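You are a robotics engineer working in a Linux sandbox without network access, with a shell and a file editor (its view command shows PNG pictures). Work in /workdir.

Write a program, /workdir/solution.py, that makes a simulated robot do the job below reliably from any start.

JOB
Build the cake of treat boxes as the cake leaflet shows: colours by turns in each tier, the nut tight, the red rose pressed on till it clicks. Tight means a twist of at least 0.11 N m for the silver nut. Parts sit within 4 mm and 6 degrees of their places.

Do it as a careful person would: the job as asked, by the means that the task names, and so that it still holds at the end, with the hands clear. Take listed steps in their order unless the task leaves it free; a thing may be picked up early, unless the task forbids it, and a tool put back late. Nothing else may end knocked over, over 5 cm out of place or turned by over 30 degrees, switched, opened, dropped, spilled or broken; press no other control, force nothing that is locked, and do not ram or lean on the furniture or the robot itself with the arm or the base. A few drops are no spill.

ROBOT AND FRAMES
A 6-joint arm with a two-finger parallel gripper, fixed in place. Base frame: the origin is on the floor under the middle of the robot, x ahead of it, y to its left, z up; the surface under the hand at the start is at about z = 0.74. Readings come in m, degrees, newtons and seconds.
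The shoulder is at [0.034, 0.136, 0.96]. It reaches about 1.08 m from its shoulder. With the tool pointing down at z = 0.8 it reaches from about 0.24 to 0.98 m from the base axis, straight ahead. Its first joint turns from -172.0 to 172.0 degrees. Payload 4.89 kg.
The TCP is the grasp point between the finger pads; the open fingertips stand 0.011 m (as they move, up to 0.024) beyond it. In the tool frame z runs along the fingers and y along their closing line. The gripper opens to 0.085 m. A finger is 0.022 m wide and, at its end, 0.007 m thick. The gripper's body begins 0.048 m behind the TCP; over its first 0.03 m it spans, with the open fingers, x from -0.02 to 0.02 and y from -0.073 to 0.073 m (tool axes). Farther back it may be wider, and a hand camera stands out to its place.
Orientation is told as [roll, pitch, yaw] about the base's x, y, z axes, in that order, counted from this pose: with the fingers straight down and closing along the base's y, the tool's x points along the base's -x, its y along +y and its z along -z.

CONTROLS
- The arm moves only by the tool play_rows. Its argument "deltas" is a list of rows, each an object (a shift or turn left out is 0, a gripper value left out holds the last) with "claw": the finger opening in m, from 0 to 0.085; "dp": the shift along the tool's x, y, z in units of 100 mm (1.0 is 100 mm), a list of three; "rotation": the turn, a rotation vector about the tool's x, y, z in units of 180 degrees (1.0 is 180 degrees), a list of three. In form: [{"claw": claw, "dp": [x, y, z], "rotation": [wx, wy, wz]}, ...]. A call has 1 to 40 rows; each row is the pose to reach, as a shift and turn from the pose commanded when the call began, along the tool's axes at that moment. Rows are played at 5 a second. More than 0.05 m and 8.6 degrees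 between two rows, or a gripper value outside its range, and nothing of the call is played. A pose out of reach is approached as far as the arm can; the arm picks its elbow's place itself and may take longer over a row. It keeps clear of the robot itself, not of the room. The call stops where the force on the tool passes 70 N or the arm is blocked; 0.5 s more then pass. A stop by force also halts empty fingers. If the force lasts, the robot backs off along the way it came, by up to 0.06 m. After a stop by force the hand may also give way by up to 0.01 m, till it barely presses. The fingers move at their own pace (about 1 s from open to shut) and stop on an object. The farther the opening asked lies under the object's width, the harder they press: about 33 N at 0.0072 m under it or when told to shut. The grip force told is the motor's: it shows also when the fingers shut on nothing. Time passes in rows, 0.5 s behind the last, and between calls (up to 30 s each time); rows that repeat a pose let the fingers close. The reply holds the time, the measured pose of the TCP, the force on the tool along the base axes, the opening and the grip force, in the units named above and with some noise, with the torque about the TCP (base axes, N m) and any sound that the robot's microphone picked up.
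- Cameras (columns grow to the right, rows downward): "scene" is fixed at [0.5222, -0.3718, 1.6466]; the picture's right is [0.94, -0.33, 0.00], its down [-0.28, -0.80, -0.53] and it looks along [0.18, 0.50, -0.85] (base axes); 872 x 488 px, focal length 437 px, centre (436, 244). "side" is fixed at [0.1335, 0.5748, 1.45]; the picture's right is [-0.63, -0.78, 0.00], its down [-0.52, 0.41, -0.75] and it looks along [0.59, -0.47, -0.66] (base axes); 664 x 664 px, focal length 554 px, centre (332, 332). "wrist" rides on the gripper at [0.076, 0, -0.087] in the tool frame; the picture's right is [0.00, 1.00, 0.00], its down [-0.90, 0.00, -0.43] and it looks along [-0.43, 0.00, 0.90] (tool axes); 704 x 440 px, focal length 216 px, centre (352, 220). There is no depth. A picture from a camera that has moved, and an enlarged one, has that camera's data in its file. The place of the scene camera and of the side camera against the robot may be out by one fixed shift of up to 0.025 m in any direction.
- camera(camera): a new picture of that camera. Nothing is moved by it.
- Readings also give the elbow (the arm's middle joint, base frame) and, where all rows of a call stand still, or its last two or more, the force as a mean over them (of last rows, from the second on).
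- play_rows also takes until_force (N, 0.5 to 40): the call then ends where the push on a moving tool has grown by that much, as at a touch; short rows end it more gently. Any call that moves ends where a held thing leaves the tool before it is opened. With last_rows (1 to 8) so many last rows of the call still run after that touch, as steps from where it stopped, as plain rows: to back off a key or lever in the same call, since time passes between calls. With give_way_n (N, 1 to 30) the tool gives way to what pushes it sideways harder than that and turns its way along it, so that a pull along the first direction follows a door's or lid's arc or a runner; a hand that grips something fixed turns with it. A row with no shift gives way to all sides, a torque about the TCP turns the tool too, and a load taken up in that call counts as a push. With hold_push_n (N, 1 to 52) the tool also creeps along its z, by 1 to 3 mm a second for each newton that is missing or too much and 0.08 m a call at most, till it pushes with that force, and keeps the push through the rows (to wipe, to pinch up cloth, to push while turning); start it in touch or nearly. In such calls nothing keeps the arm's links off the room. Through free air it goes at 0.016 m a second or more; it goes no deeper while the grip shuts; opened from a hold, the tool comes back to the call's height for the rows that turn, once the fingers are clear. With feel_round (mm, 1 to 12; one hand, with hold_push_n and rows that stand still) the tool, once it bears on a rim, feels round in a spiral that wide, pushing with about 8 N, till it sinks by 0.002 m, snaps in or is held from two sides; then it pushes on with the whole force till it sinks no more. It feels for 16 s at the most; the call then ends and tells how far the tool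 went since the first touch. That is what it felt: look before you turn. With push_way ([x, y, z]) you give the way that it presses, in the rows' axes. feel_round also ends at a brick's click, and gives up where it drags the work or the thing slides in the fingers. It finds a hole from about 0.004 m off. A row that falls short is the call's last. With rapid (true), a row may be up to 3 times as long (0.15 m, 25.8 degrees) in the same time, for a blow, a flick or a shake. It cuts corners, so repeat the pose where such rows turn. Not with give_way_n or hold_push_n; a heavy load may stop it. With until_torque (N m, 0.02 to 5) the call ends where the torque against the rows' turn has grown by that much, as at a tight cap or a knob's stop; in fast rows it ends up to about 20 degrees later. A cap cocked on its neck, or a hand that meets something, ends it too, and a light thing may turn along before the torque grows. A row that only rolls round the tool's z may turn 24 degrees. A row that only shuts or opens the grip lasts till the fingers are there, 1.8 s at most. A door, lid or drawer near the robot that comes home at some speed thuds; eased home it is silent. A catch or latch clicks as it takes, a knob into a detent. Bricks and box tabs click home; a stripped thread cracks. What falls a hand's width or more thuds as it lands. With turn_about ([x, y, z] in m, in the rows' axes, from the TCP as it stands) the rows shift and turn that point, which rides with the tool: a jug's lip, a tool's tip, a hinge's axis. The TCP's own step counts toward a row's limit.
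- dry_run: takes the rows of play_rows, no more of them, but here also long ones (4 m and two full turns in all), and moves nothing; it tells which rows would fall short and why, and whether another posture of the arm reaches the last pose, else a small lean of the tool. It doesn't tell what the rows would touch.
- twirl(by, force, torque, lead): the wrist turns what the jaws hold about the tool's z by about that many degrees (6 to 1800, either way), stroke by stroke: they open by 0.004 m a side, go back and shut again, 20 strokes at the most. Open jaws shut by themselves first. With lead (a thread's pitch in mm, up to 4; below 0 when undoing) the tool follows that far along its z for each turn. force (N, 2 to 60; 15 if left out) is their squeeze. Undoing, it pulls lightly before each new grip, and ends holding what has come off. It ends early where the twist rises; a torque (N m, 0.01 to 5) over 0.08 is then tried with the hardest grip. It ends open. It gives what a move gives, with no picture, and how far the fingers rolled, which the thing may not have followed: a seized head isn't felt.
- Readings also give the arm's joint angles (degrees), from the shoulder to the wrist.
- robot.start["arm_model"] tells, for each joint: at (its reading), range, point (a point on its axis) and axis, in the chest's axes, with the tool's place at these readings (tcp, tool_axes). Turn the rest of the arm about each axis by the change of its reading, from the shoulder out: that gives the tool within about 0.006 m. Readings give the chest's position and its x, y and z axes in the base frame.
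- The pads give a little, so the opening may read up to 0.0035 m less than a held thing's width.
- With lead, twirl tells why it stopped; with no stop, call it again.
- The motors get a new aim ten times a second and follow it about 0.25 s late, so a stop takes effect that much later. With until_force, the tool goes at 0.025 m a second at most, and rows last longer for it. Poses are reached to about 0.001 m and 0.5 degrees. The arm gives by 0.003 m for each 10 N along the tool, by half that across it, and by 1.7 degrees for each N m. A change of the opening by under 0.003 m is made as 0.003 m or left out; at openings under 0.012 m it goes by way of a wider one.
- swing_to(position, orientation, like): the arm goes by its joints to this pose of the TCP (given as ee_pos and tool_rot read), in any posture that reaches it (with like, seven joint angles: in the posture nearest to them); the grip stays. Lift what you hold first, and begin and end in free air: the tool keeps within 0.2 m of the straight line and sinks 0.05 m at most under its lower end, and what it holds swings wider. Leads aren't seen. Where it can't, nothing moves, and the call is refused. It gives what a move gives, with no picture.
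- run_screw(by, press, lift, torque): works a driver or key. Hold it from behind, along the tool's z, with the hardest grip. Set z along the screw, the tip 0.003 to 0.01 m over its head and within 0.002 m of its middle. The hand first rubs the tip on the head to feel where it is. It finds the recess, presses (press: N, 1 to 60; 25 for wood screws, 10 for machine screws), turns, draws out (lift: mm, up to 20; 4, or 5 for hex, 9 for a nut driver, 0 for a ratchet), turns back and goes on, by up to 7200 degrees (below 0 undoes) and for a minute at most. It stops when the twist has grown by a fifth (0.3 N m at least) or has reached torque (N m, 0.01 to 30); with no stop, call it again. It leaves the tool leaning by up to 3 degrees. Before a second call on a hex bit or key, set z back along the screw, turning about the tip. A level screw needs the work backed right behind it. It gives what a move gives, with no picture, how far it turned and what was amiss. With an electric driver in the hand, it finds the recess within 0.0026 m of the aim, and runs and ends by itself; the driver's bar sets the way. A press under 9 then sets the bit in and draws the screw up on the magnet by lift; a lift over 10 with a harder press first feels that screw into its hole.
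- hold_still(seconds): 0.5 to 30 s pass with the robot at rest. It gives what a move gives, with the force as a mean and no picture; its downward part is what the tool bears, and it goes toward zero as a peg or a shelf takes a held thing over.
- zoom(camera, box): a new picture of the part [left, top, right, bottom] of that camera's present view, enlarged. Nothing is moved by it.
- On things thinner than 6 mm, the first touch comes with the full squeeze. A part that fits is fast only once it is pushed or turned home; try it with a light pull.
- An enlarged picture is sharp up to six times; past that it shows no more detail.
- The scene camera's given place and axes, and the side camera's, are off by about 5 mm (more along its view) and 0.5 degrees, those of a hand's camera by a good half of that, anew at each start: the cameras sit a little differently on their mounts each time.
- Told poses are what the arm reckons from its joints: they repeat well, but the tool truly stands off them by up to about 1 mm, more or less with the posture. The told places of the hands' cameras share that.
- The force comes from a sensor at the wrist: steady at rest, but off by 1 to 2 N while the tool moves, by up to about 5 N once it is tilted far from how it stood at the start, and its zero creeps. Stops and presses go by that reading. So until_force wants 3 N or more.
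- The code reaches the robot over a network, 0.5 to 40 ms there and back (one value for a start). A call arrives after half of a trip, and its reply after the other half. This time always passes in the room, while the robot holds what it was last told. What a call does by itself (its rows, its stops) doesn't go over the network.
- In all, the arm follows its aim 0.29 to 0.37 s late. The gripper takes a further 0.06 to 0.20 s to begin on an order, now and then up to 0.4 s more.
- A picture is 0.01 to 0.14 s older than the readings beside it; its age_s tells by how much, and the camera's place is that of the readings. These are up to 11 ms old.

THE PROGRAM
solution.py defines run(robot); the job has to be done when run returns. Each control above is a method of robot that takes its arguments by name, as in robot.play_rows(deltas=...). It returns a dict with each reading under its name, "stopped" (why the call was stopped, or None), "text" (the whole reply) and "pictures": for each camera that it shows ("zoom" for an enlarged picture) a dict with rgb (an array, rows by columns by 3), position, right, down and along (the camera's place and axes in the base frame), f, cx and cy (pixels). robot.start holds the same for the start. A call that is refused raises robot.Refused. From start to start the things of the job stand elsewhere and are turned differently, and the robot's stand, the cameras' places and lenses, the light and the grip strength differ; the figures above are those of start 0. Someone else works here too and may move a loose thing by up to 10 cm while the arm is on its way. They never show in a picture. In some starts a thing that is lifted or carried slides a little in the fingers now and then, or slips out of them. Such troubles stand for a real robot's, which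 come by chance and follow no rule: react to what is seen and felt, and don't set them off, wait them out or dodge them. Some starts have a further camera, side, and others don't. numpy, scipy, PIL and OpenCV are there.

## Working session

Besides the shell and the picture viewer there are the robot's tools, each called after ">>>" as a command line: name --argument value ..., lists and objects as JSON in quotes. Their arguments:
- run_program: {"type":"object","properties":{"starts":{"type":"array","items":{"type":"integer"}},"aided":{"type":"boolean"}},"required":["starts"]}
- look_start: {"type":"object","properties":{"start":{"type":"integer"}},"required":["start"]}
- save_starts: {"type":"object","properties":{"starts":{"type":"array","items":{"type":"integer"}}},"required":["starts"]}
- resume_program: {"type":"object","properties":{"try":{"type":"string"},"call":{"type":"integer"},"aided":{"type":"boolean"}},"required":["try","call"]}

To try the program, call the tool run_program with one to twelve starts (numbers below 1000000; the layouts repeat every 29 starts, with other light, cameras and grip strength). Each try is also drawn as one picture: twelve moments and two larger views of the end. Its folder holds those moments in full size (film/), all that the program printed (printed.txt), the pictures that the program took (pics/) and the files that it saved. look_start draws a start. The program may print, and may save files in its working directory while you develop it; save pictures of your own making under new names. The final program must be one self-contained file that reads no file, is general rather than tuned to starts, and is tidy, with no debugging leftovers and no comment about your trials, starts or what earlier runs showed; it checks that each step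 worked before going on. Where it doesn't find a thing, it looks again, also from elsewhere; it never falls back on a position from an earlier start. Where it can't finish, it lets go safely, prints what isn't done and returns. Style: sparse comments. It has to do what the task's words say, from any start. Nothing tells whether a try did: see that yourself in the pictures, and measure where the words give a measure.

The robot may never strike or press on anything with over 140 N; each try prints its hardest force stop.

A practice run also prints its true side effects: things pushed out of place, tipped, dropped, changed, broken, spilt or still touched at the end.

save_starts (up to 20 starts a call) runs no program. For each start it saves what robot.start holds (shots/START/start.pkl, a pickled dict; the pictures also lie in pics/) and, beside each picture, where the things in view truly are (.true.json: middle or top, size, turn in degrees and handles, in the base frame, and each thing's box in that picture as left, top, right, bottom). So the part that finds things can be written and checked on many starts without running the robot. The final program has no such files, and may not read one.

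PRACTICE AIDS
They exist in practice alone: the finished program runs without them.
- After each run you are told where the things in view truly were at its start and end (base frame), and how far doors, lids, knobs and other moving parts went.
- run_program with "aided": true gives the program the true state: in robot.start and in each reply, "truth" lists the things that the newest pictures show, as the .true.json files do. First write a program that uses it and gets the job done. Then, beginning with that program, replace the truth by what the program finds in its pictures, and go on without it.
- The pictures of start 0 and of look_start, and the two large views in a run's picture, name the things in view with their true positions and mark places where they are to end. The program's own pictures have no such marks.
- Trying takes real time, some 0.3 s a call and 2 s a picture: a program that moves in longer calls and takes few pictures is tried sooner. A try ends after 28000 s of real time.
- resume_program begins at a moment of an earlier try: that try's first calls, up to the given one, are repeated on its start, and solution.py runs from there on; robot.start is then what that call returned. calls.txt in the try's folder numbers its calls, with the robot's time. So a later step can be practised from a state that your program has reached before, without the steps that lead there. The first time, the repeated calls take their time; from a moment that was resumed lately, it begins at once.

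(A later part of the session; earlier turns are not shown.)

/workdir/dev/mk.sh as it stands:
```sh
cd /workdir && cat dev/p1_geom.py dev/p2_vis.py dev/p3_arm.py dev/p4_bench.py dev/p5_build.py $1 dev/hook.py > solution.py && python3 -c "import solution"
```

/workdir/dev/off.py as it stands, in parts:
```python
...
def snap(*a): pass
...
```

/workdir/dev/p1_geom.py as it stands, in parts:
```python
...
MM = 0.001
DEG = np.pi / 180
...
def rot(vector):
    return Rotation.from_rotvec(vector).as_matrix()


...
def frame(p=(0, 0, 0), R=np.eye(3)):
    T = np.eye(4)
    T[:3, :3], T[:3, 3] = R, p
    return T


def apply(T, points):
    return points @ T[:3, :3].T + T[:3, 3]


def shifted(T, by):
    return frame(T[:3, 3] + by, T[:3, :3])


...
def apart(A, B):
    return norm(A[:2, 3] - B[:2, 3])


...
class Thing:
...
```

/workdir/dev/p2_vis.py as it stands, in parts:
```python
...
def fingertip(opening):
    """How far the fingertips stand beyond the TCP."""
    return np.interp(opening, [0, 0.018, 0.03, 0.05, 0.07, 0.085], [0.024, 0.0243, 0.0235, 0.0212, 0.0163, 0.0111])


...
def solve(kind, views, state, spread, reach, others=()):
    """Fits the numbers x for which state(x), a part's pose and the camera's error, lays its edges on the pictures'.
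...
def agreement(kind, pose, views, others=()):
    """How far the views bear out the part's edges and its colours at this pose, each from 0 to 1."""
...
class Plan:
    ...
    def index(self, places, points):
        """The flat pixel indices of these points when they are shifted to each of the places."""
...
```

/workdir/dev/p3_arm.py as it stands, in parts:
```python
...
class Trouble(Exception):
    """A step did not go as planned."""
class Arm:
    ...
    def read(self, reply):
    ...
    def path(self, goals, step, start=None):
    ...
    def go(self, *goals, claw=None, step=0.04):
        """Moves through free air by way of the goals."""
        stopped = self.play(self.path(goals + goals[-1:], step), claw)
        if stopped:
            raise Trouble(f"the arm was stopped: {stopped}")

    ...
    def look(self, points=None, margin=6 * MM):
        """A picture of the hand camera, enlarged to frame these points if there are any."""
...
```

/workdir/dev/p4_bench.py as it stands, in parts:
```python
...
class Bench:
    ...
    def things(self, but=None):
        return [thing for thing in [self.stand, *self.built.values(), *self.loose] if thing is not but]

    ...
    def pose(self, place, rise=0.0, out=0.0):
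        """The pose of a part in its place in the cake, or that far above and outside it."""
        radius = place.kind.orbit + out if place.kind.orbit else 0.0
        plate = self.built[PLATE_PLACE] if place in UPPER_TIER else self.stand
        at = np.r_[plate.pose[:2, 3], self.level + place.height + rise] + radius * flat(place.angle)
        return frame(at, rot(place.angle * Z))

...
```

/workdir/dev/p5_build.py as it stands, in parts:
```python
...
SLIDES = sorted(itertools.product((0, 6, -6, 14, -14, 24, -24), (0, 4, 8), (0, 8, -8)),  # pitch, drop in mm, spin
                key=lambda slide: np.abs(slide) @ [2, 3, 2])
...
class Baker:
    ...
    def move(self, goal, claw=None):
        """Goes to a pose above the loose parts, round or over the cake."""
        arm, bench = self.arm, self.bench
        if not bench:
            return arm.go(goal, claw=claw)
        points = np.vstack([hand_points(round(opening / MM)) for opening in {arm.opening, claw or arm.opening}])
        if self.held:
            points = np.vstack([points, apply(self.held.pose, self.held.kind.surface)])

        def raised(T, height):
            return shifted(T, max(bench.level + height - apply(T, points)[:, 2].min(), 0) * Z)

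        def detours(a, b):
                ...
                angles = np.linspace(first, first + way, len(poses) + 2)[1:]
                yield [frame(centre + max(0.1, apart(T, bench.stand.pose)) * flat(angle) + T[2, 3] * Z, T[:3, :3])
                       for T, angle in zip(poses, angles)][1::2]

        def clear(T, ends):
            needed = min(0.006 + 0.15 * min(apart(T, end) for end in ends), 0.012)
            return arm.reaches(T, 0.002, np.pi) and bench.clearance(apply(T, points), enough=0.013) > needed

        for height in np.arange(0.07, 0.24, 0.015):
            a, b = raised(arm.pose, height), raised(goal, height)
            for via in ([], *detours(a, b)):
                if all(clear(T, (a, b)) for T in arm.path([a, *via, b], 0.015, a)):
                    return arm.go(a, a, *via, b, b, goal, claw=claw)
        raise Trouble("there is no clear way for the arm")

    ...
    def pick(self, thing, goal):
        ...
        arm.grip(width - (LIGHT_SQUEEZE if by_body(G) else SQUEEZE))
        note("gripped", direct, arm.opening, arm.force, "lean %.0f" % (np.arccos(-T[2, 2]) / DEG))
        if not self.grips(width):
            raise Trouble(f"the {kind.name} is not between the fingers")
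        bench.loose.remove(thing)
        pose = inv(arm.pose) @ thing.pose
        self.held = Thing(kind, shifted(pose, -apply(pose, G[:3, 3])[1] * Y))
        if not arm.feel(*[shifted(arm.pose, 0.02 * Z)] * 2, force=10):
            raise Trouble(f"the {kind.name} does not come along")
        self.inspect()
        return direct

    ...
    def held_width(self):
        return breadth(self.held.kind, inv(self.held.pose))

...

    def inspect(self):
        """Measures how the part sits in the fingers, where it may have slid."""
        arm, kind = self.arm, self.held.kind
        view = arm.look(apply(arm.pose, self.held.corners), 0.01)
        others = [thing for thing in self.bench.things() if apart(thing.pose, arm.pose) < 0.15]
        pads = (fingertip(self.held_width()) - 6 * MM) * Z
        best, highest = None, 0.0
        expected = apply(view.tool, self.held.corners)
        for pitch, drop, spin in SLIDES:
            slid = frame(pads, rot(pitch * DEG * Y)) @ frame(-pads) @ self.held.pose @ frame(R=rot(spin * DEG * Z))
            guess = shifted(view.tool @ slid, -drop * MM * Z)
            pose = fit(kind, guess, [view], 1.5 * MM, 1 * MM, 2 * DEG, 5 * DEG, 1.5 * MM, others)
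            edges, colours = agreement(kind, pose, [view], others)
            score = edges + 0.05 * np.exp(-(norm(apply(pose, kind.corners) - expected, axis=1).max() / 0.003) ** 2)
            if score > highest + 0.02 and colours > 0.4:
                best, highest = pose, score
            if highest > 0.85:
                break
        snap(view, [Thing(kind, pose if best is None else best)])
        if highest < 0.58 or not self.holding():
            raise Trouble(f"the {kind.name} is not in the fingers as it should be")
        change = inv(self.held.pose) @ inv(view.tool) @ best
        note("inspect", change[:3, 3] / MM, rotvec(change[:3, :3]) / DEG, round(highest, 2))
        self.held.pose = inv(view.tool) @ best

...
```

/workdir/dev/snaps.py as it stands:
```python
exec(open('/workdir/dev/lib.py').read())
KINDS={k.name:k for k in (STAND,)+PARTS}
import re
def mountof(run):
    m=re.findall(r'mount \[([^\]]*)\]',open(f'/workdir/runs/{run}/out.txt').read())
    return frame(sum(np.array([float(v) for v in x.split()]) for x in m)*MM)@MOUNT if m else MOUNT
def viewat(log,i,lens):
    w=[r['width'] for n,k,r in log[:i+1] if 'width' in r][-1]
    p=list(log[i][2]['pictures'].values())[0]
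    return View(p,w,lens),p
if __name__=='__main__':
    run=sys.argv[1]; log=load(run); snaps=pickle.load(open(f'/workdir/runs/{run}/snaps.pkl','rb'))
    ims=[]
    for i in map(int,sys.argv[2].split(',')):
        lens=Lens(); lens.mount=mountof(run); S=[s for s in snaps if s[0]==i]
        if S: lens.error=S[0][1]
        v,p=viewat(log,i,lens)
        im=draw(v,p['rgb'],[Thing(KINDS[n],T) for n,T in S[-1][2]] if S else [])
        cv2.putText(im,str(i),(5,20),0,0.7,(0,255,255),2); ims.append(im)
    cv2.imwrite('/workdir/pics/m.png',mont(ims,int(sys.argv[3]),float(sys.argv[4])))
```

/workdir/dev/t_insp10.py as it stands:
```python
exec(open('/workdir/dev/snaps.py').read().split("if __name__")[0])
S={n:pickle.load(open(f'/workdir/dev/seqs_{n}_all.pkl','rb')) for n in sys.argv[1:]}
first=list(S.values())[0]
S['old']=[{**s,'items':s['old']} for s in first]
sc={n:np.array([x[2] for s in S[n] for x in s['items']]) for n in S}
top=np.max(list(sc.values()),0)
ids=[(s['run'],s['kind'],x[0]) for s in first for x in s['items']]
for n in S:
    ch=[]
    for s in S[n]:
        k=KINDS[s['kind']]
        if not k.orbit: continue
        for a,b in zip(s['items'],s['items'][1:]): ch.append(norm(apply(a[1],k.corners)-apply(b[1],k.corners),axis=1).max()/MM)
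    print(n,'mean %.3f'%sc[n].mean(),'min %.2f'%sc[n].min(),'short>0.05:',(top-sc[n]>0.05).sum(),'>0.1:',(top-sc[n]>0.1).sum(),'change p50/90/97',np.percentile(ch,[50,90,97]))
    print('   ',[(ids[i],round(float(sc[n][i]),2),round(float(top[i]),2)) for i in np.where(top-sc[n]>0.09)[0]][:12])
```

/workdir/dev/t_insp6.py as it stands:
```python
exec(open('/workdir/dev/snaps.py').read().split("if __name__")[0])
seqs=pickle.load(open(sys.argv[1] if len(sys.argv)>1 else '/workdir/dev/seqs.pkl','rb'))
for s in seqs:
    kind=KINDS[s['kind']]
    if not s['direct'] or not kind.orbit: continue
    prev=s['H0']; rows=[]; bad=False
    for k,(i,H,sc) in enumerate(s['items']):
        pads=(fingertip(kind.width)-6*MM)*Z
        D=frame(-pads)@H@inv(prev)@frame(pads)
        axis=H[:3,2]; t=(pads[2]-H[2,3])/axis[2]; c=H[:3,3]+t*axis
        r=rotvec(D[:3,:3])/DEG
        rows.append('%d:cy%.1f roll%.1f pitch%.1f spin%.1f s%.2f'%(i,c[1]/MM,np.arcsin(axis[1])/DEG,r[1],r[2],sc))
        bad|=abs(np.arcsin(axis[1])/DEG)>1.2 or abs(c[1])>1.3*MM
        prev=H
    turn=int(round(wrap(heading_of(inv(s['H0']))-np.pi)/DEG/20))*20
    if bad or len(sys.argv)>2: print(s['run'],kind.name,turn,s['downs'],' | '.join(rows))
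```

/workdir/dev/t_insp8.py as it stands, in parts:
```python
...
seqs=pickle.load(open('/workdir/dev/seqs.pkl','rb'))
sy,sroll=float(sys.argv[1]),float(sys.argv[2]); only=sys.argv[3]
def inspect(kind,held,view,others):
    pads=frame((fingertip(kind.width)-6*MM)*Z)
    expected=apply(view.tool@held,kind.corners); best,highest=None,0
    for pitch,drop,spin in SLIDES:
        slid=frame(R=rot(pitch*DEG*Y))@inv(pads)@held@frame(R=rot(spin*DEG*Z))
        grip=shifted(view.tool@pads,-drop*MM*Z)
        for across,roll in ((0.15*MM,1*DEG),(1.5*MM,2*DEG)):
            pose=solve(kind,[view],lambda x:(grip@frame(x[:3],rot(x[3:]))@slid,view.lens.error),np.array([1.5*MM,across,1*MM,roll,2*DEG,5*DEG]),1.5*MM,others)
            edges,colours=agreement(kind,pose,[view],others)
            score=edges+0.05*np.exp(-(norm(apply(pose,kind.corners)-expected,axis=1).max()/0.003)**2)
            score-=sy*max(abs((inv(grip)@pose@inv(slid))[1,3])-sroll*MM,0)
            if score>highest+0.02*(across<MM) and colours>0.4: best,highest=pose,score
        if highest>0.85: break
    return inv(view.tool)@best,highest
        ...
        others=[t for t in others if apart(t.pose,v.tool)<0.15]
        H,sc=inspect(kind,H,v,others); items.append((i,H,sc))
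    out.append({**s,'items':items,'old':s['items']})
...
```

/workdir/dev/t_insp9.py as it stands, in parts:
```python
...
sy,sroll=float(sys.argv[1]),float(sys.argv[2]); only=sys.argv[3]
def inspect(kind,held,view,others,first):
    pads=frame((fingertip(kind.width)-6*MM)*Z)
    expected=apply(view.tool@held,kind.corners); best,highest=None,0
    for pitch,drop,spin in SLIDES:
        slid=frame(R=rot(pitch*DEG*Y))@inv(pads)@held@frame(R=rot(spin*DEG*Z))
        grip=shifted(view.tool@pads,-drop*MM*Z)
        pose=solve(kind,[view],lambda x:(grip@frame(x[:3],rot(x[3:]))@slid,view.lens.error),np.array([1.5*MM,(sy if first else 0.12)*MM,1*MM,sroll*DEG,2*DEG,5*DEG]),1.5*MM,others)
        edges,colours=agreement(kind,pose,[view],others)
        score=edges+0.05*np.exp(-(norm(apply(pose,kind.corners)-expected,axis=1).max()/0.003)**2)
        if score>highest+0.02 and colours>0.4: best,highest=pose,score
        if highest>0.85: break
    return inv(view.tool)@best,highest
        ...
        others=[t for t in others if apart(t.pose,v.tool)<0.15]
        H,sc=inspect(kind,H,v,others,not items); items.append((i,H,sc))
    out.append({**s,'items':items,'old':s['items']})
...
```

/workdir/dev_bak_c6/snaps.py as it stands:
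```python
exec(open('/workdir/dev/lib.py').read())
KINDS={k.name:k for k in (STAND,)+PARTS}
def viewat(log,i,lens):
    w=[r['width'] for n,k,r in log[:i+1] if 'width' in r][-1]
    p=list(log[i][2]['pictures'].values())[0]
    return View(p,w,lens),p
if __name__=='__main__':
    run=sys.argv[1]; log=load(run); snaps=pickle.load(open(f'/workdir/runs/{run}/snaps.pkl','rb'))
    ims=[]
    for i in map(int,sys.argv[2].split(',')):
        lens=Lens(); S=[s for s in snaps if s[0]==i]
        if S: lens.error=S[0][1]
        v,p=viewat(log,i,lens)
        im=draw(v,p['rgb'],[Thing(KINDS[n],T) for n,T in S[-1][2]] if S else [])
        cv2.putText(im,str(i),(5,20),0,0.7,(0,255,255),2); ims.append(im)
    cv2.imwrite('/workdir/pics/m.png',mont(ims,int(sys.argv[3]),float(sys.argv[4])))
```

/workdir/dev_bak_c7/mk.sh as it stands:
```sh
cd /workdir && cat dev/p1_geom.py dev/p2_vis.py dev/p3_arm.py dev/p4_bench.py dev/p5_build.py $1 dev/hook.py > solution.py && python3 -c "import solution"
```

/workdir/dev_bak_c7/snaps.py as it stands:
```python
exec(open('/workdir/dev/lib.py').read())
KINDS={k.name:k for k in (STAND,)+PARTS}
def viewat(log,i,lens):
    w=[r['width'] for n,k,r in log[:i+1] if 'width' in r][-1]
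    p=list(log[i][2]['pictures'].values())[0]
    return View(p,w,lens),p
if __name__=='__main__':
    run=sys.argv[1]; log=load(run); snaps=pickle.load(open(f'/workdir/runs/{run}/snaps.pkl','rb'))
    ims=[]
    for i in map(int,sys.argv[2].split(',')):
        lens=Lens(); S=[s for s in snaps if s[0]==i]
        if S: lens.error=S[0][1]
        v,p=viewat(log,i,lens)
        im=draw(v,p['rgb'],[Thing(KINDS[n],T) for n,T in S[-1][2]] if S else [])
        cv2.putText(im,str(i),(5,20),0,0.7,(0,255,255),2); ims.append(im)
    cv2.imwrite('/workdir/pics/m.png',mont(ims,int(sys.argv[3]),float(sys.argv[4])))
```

```bash
cd /workdir && export OMP_NUM_THREADS=1 OPENBLAS_NUM_THREADS=1 && python3 - <<'EOF'
s=open('dev/t_insp8.py').read()
s=s.replace("def inspect(kind,held,view,others):","def inspect(kind,held,view,others,first):").replace("inspect(kind,H,v,others)","inspect(kind,H,v,others,not items)")
s=s.replace("((0.15*MM,1*DEG),(1.5*MM,2*DEG))","np.array(V[sys.argv[1]][not first])*[MM,DEG]")
s=s.replace("            score-=sy*max(abs((inv(grip)@pose@inv(slid))[1,3])-sroll*MM,0)\n","")
s=s.replace("0.02*(across<MM)","0.02")
s=s.replace("sy,sroll=float(sys.argv[1]),float(sys.argv[2]);","V={'A':([(0.15,1),(1.5,2)],[(0.15,1)]),'B':([(0.15,0.5),(1,1.5)],[(0.15,0.5),(0.15,1.5)]),'C':([(0.15,1),(1.5,1)],[(0.15,1),(0.15,1)]),'D':([(0.25,0.7),(1,2.8)],[(0.05,0.5),(0.2,2)])};")
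open('dev/t_insp11.py','w').write(s)
EOF
(python3 dev/t_insp11.py A 0 all & python3 dev/t_insp11.py B 0 all; wait);(python3 dev/t_insp11.py D 0 all ; wait)
python3 dev/t_insp10.py A_0 B_0 D_0 0.4_1.5 60_0.6; for v in A B D; do echo $v; python3 dev/t_insp6.py dev/seqs_${v}_0_all.pkl | cut -c1-220; done
```

```text
A_0 mean 0.953 min 0.75 short>0.05: 22 >0.1: 6 change p50/90/97 [0.19 0.48 3.05]
    [(('036_start26', 'large blue box', 105), 0.85, 0.96), (('042_start137', 'large pink box', 172), 0.85, 0.95), (('042_start137', 'large pink box', 221), 0.81, 0.97), (('042_start137', 'large pink box', 224), 0.76, 0.93), (('042_start137', 'large pink box', 322), 0.76, 0.91), (('042_start137', 'large pink box', 366), 0.75, 0.96), (('042_start137', 'large pink box', 370), 0.91, 1.0), (('042_start178', 'large pink box', 171), 0.85, 0.96)]
B_0 mean 0.953 min 0.74 short>0.05: 22 >0.1: 5 change p50/90/97 [0.19 0.47 2.82]
    [(('042_start137', 'large pink box', 221), 0.83, 0.97), (('042_start137', 'large pink box', 224), 0.79, 0.93), (('042_start137', 'large pink box', 322), 0.8, 0.91), (('042_start137', 'large pink box', 366), 0.74, 0.96), (('042_start137', 'large pink box', 370), 0.87, 1.0)]
D_0 mean 0.954 min 0.78 short>0.05: 18 >0.1: 2 change p50/90/97 [0.19 0.48 2.81]
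    [(('042_start137', 'large pink box', 221), 0.83, 0.97), (('042_start137', 'large pink box', 322), 0.78, 0.91), (('042_start137', 'large pink box', 366), 0.86, 0.96)]
0.4_1.5 mean 0.953 min 0.70 short>0.05: 27 >0.1: 4 change p50/90/97 [0.19 0.5  3.06]
    [(('042_start135', 'large blue box', 177), 0.91, 1.02), (('042_start137', 'large pink box', 172), 0.85, 0.95), (('042_start137', 'large pink box', 221), 0.7, 0.97), (('042_start137', 'large pink box', 322), 0.81, 0.91), (('042_start137', 'large pink box', 366), 0.72, 0.96), (('042_start137', 'large pink box', 370), 0.87, 1.0)]
60_0.6 mean 0.955 min 0.80 short>0.05: 13 >0.1: 0 change p50/90/97 [0.2  0.52 3.01]
    []
old mean 0.955 min 0.79 short>0.05: 20 >0.1: 3 change p50/90/97 [0.2  0.84 3.15]
    [(('022_start89', 'large pink box', 155), 0.83, 0.97), (('022_start89', 'large pink box', 162), 0.86, 0.97), (('036_start20', 'large pink box', 128), 0.88, 0.99)]
A
022_start88 small green box -20 [0.7] 258:cy0.1 roll-0.9 pitch0.1 spin-0.6 s0.96 | 260:cy0.1 roll-1.1 pitch0.0 spin0.2 s0.95 | 264:cy0.2 roll-1.3 pitch0.0 spin-0.0 s0.92
029_start71 small cream box 0 [0.9] 264:cy-0.0 roll-0.9 pitch0.0 spin-0.1 s0.91 | 266:cy0.0 roll-1.1 pitch0.0 spin-0.0 s0.88 | 270:cy0.0 roll-1.2 pitch0.1 spin-0.1 s0.88
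036_start26 large blue box 60 [7.7, 7.7, 7.8] 103:cy0.1 roll-0.3 pitch-0.2 spin-0.0 s1.01 | 105:cy0.0 roll-1.4 pitch8.0 spin3.9 s0.85 | 108:cy0.0 roll-2.1 pitch0.7 spin-0.2 s0.98 | 110:cy0.0 roll-2.2 pitch0.1 spin-0.0 s1
036_start26 small cream box 0 [0.7] 318:cy0.1 roll-1.1 pitch-0.2 spin0.0 s0.97 | 320:cy0.2 roll-1.3 pitch-0.0 spin0.0 s0.98 | 324:cy0.2 roll-1.3 pitch0.0 spin-0.0 s0.97
036_start26 small cream box 0 [0.6] 352:cy0.1 roll-1.0 pitch0.1 spin-0.3 s0.97 | 354:cy0.1 roll-1.1 pitch-0.0 spin0.1 s0.99 | 358:cy0.2 roll-1.2 pitch0.2 spin-0.0 s0.98
041_start125 small green box 0 [0.8] 230:cy0.1 roll-0.6 pitch0.1 spin-0.0 s0.94 | 232:cy0.1 roll-1.0 pitch-0.2 spin0.0 s0.87 | 236:cy0.1 roll-1.2 pitch0.0 spin0.1 s0.83
041_start193 large blue box 60 [5.1, 0.7] 137:cy-0.0 roll0.2 pitch-0.1 spin0.1 s0.99 | 139:cy0.0 roll-1.9 pitch5.5 spin2.3 s0.91 | 143:cy0.0 roll-1.3 pitch0.2 spin4.7 s0.94 | 145:cy-0.0 roll-1.1 pitch0.1 spin0.0 s0.98 | 
042_start144 large blue box 60 [0.9] 103:cy0.1 roll-0.3 pitch-0.2 spin-0.0 s0.99 | 105:cy-0.0 roll-2.0 pitch8.8 spin3.5 s0.96 | 109:cy-0.0 roll-2.1 pitch0.1 spin0.0 s1.00
042_start150 small cream box 0 [0.6] 260:cy0.1 roll-1.0 pitch0.6 spin0.1 s0.94 | 262:cy0.1 roll-1.2 pitch0.0 spin-0.0 s0.90 | 266:cy0.1 roll-1.3 pitch0.0 spin0.0 s0.89
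042_start177 large blue box 60 [0.5] 69:cy-0.1 roll-2.1 pitch8.2 spin3.0 s0.92 | 71:cy-0.2 roll-2.3 pitch0.1 spin-0.1 s0.94 | 75:cy-0.2 roll-2.2 pitch-0.2 spin0.1 s0.96
B
036_start26 large blue box 60 [7.7, 7.7, 7.8] 103:cy0.1 roll-0.3 pitch-0.2 spin-0.0 s1.01 | 105:cy0.0 roll-2.1 pitch8.8 spin3.8 s0.96 | 108:cy0.0 roll-2.3 pitch-0.0 spin-0.0 s0.99 | 110:cy0.0 roll-2.3 pitch0.1 spin-0.0 s
041_start193 large blue box 60 [5.1, 0.7] 137:cy-0.0 roll0.2 pitch-0.1 spin0.1 s0.99 | 139:cy-0.0 roll-2.0 pitch5.6 spin2.3 s0.91 | 143:cy0.0 roll-1.2 pitch0.2 spin4.8 s0.94 | 145:cy-0.0 roll-1.2 pitch0.1 spin0.0 s0.99 |
042_start144 large blue box 60 [0.9] 103:cy0.1 roll-0.3 pitch-0.1 spin-0.0 s0.99 | 105:cy-0.0 roll-2.1 pitch8.9 spin3.5 s0.96 | 109:cy-0.0 roll-2.1 pitch0.1 spin0.0 s1.00
042_start177 large blue box 60 [0.5] 69:cy-0.2 roll-2.3 pitch8.2 spin3.0 s0.93 | 71:cy-0.2 roll-2.3 pitch0.1 spin-0.1 s0.95 | 75:cy-0.2 roll-2.3 pitch-0.2 spin0.1 s0.96
D
036_start26 large blue box 60 [7.7, 7.7, 7.8] 103:cy0.1 roll-0.3 pitch-0.2 spin-0.0 s1.01 | 105:cy-0.0 roll-2.2 pitch8.8 spin3.8 s0.96 | 108:cy0.0 roll-2.3 pitch-0.0 spin-0.0 s0.99 | 110:cy0.0 roll-2.3 pitch0.1 spin-0.0 
041_start125 small green box 0 [0.8] 230:cy0.1 roll-0.4 pitch0.1 spin0.1 s0.94 | 232:cy0.1 roll-0.6 pitch-0.1 spin-0.1 s0.85 | 236:cy0.1 roll-1.3 pitch0.0 spin0.0 s0.84
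041_start191 large blue box -40 [1.8] 176:cy0.5 roll-1.1 pitch0.3 spin0.2 s0.96 | 178:cy0.5 roll-1.2 pitch0.0 spin-0.1 s0.89 | 182:cy0.5 roll-1.3 pitch0.1 spin-0.3 s0.99
041_start193 large blue box 60 [5.1, 0.7] 137:cy-0.0 roll0.2 pitch-0.1 spin0.1 s0.99 | 139:cy-0.0 roll-2.0 pitch5.6 spin2.3 s0.91 | 143:cy-0.0 roll-1.2 pitch0.1 spin4.8 s0.94 | 145:cy-0.0 roll-1.2 pitch0.1 spin-0.0 s0.99
042_start144 large blue box 60 [0.9] 103:cy0.1 roll-0.3 pitch-0.1 spin-0.0 s0.99 | 105:cy-0.1 roll-2.2 pitch8.9 spin3.5 s0.96 | 109:cy-0.0 roll-2.1 pitch0.1 spin0.0 s1.00
042_start177 large blue box 60 [0.5] 69:cy-0.2 roll-2.4 pitch8.3 spin3.0 s0.93 | 71:cy-0.2 roll-2.4 pitch0.1 spin-0.1 s0.95 | 75:cy-0.2 roll-2.3 pitch-0.2 spin0.1 s0.96
```

```bash
cd /workdir && export OMP_NUM_THREADS=1 OPENBLAS_NUM_THREADS=1 && cp -r dev dev_bak_c9 2>/dev/null; python3 - <<'EOF'
s=open('dev/p5_build.py').read()
a=s.index('    def inspect(self):'); b=s.index('        snap(view, [Thing(kind, pose if best is None')
s=s[:a]+'''    def inspect(self, play=0.15 * MM):
        """Measures how the part sits in the fingers: it may have slid along the pads, but only by play across them."""
        arm, kind = self.arm, self.held.kind
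        view = arm.look(apply(arm.pose, self.held.corners), 0.01)
        others = [thing for thing in self.bench.things() if apart(thing.pose, arm.pose) < 0.15]
        pads = frame((fingertip(self.held_width()) - 6 * MM) * Z)
        best, highest = None, 0.0
        expected = apply(view.tool, self.held.corners)
        for pitch, drop, spin in SLIDES:
            grip = shifted(view.tool @ pads, -drop * MM * Z)
            slid = frame(R=rot(pitch * DEG * Y)) @ inv(pads) @ self.held.pose @ frame(R=rot(spin * DEG * Z))
            for across, roll in ((0.15 * MM, 0.5 * DEG), (play, 1.5 * DEG)):
                pose = solve(kind, [view], lambda x: (grip @ frame(x[:3], rot(x[3:])) @ slid, arm.lens.error),
                             np.array([1.5 * MM, across, 1 * MM, roll, 2 * DEG, 5 * DEG]), 1.5 * MM, others)
                edges, colours = agreement(kind, pose, [view], others)
                score = edges + 0.05 * np.exp(-(norm(apply(pose, kind.corners) - expected, axis=1).max() / 0.003) ** 2)
                if score > highest + 0.02 and colours > 0.4:
                    best, highest = pose, score
            if highest > 0.85:
                break
'''+s[b:]
s=s.replace('''does not come along")
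        self.inspect()
''','''does not come along")
        self.inspect(1 * MM)
''')
old=s[s.index('        for height in np.arange(0.07, 0.24, 0.015):'):s.index('        raise Trouble("there is no clear way')]
new='''        ways = []
        for height in np.arange(0.07, 0.24, 0.015):
            a, b = raised(arm.pose, height), raised(goal, height)
            for via in ([], *detours(a, b)):
                ways.append((5 * height + sum(map(apart, [a, *via], [*via, b])), a, via, b))
        for _, a, via, b in sorted(ways, key=lambda way: way[0]):
            if all(clear(T, (a, b)) for T in arm.path([a, *via, b], 0.015, a)):
                return arm.go(a, a, *via, b, b, goal, claw=claw)
'''
s=s.replace(old,new).replace('"""Goes to a pose above the loose parts, round or over the cake."""','"""Goes to a pose by a low and short way above the loose parts, round or over the cake."""')
open('dev/p5_build.py','w').write(s)
EOF
sh dev/mk.sh; cat dev/t_path3.py; cat dev/off.py
```

```text
exec(open('/workdir/dev/snaps.py').read().split("if __name__")[0])
rows=pickle.load(open('/workdir/dev/paths.pkl','rb')); out=[]
for r in rows:
    kind=KINDS[r['kind']]; Ts=r['Ts']; H=r['H0']
    t=np.arange(len(Ts))*0.2; q=np.c_[Ts[:,:3,3],np.unwrap([heading_of(T) for T in Ts])]
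    tt=np.arange(0,t[-1]+0.5,0.02); Q=np.array([np.interp(tt,t,c) for c in q.T]).T
    x=Q[0].copy(); F=[]
    for v in Q: x=x+(v-x)*0.02/0.3; F.append(x)
    gap=min(norm((apply(frame(f[:3],hand(f[3]))@H,kind.surface)-r['st'])[:,:2],axis=1).min() for f in F[::3])/MM-3
    d=rotvec(r['H1'][:3,:3]@H[:3,:3].T)/DEG
    ang=np.unwrap(np.arctan2(*(q[:,:2]-r['st'][:2]).T[::-1]))
    out.append((gap,r['run'],r['i'],r['kind'][:5],round(ang[-1]/DEG%360),round((ang[-1]-ang[0])/DEG),round((ang[-1]-ang[-7])/DEG),round(wrap(heading_of(inv(H))-np.pi)/DEG),d.round(1)))
for o in sorted(out,key=lambda o:o[0])[:14]: print(*o)
print()
for o in out:
    if o[3]=='large' and o[6]<-35: print(*o)
exec(open('/workdir/dev/lib.py').read())
Thing.__repr__ = lambda t: "<%s %s yaw %.0f tilt %.0f s %.2f>" % (t.kind.name, (t.pose[:3, 3] / MM).round(1), yaw(t.pose) / DEG, tilt(t.pose) / DEG, t.score)
def note(*a): print(*a)
def snap(*a): pass
def getview(f,lens,opening=0.085):
    p=json.load(open(f[:-3]+'json')); p['rgb']=cv2.imread(f)[...,::-1]; return View(p,opening,lens),p
class R: pass
def setup(d, shot):
    r=R(); r.start=pickle.load(open(f'/workdir/shots/{shot}/start.pkl','rb'))
    B=Baker(r); lens=B.arm.lens
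    v,p=getview(d+'/pics/002_wrist.png',lens); lens.mat=mat_colour(v)
    low, high = np.array([0.3, -0.5]), np.array([1.05, 0.6])
    st=Plan(v,low,high,0.75+RIM).propose(OUTLINE, grid(low, high, 3 * MM), [frame(0.75 * Z)], 1)[0].pose
    vs=[getview(f,lens)[0] for f in sorted(glob.glob(d+'/pics/*zoom.png'))[:8]]
    st=calibrate(st,vs,5*MM); st[2,3]=0.7495; st=calibrate(st,vs,0.1*MM)
    B.bench=Bench(st,vs[:6]); B.bench.take_stock(vs[:6])
    return B
```

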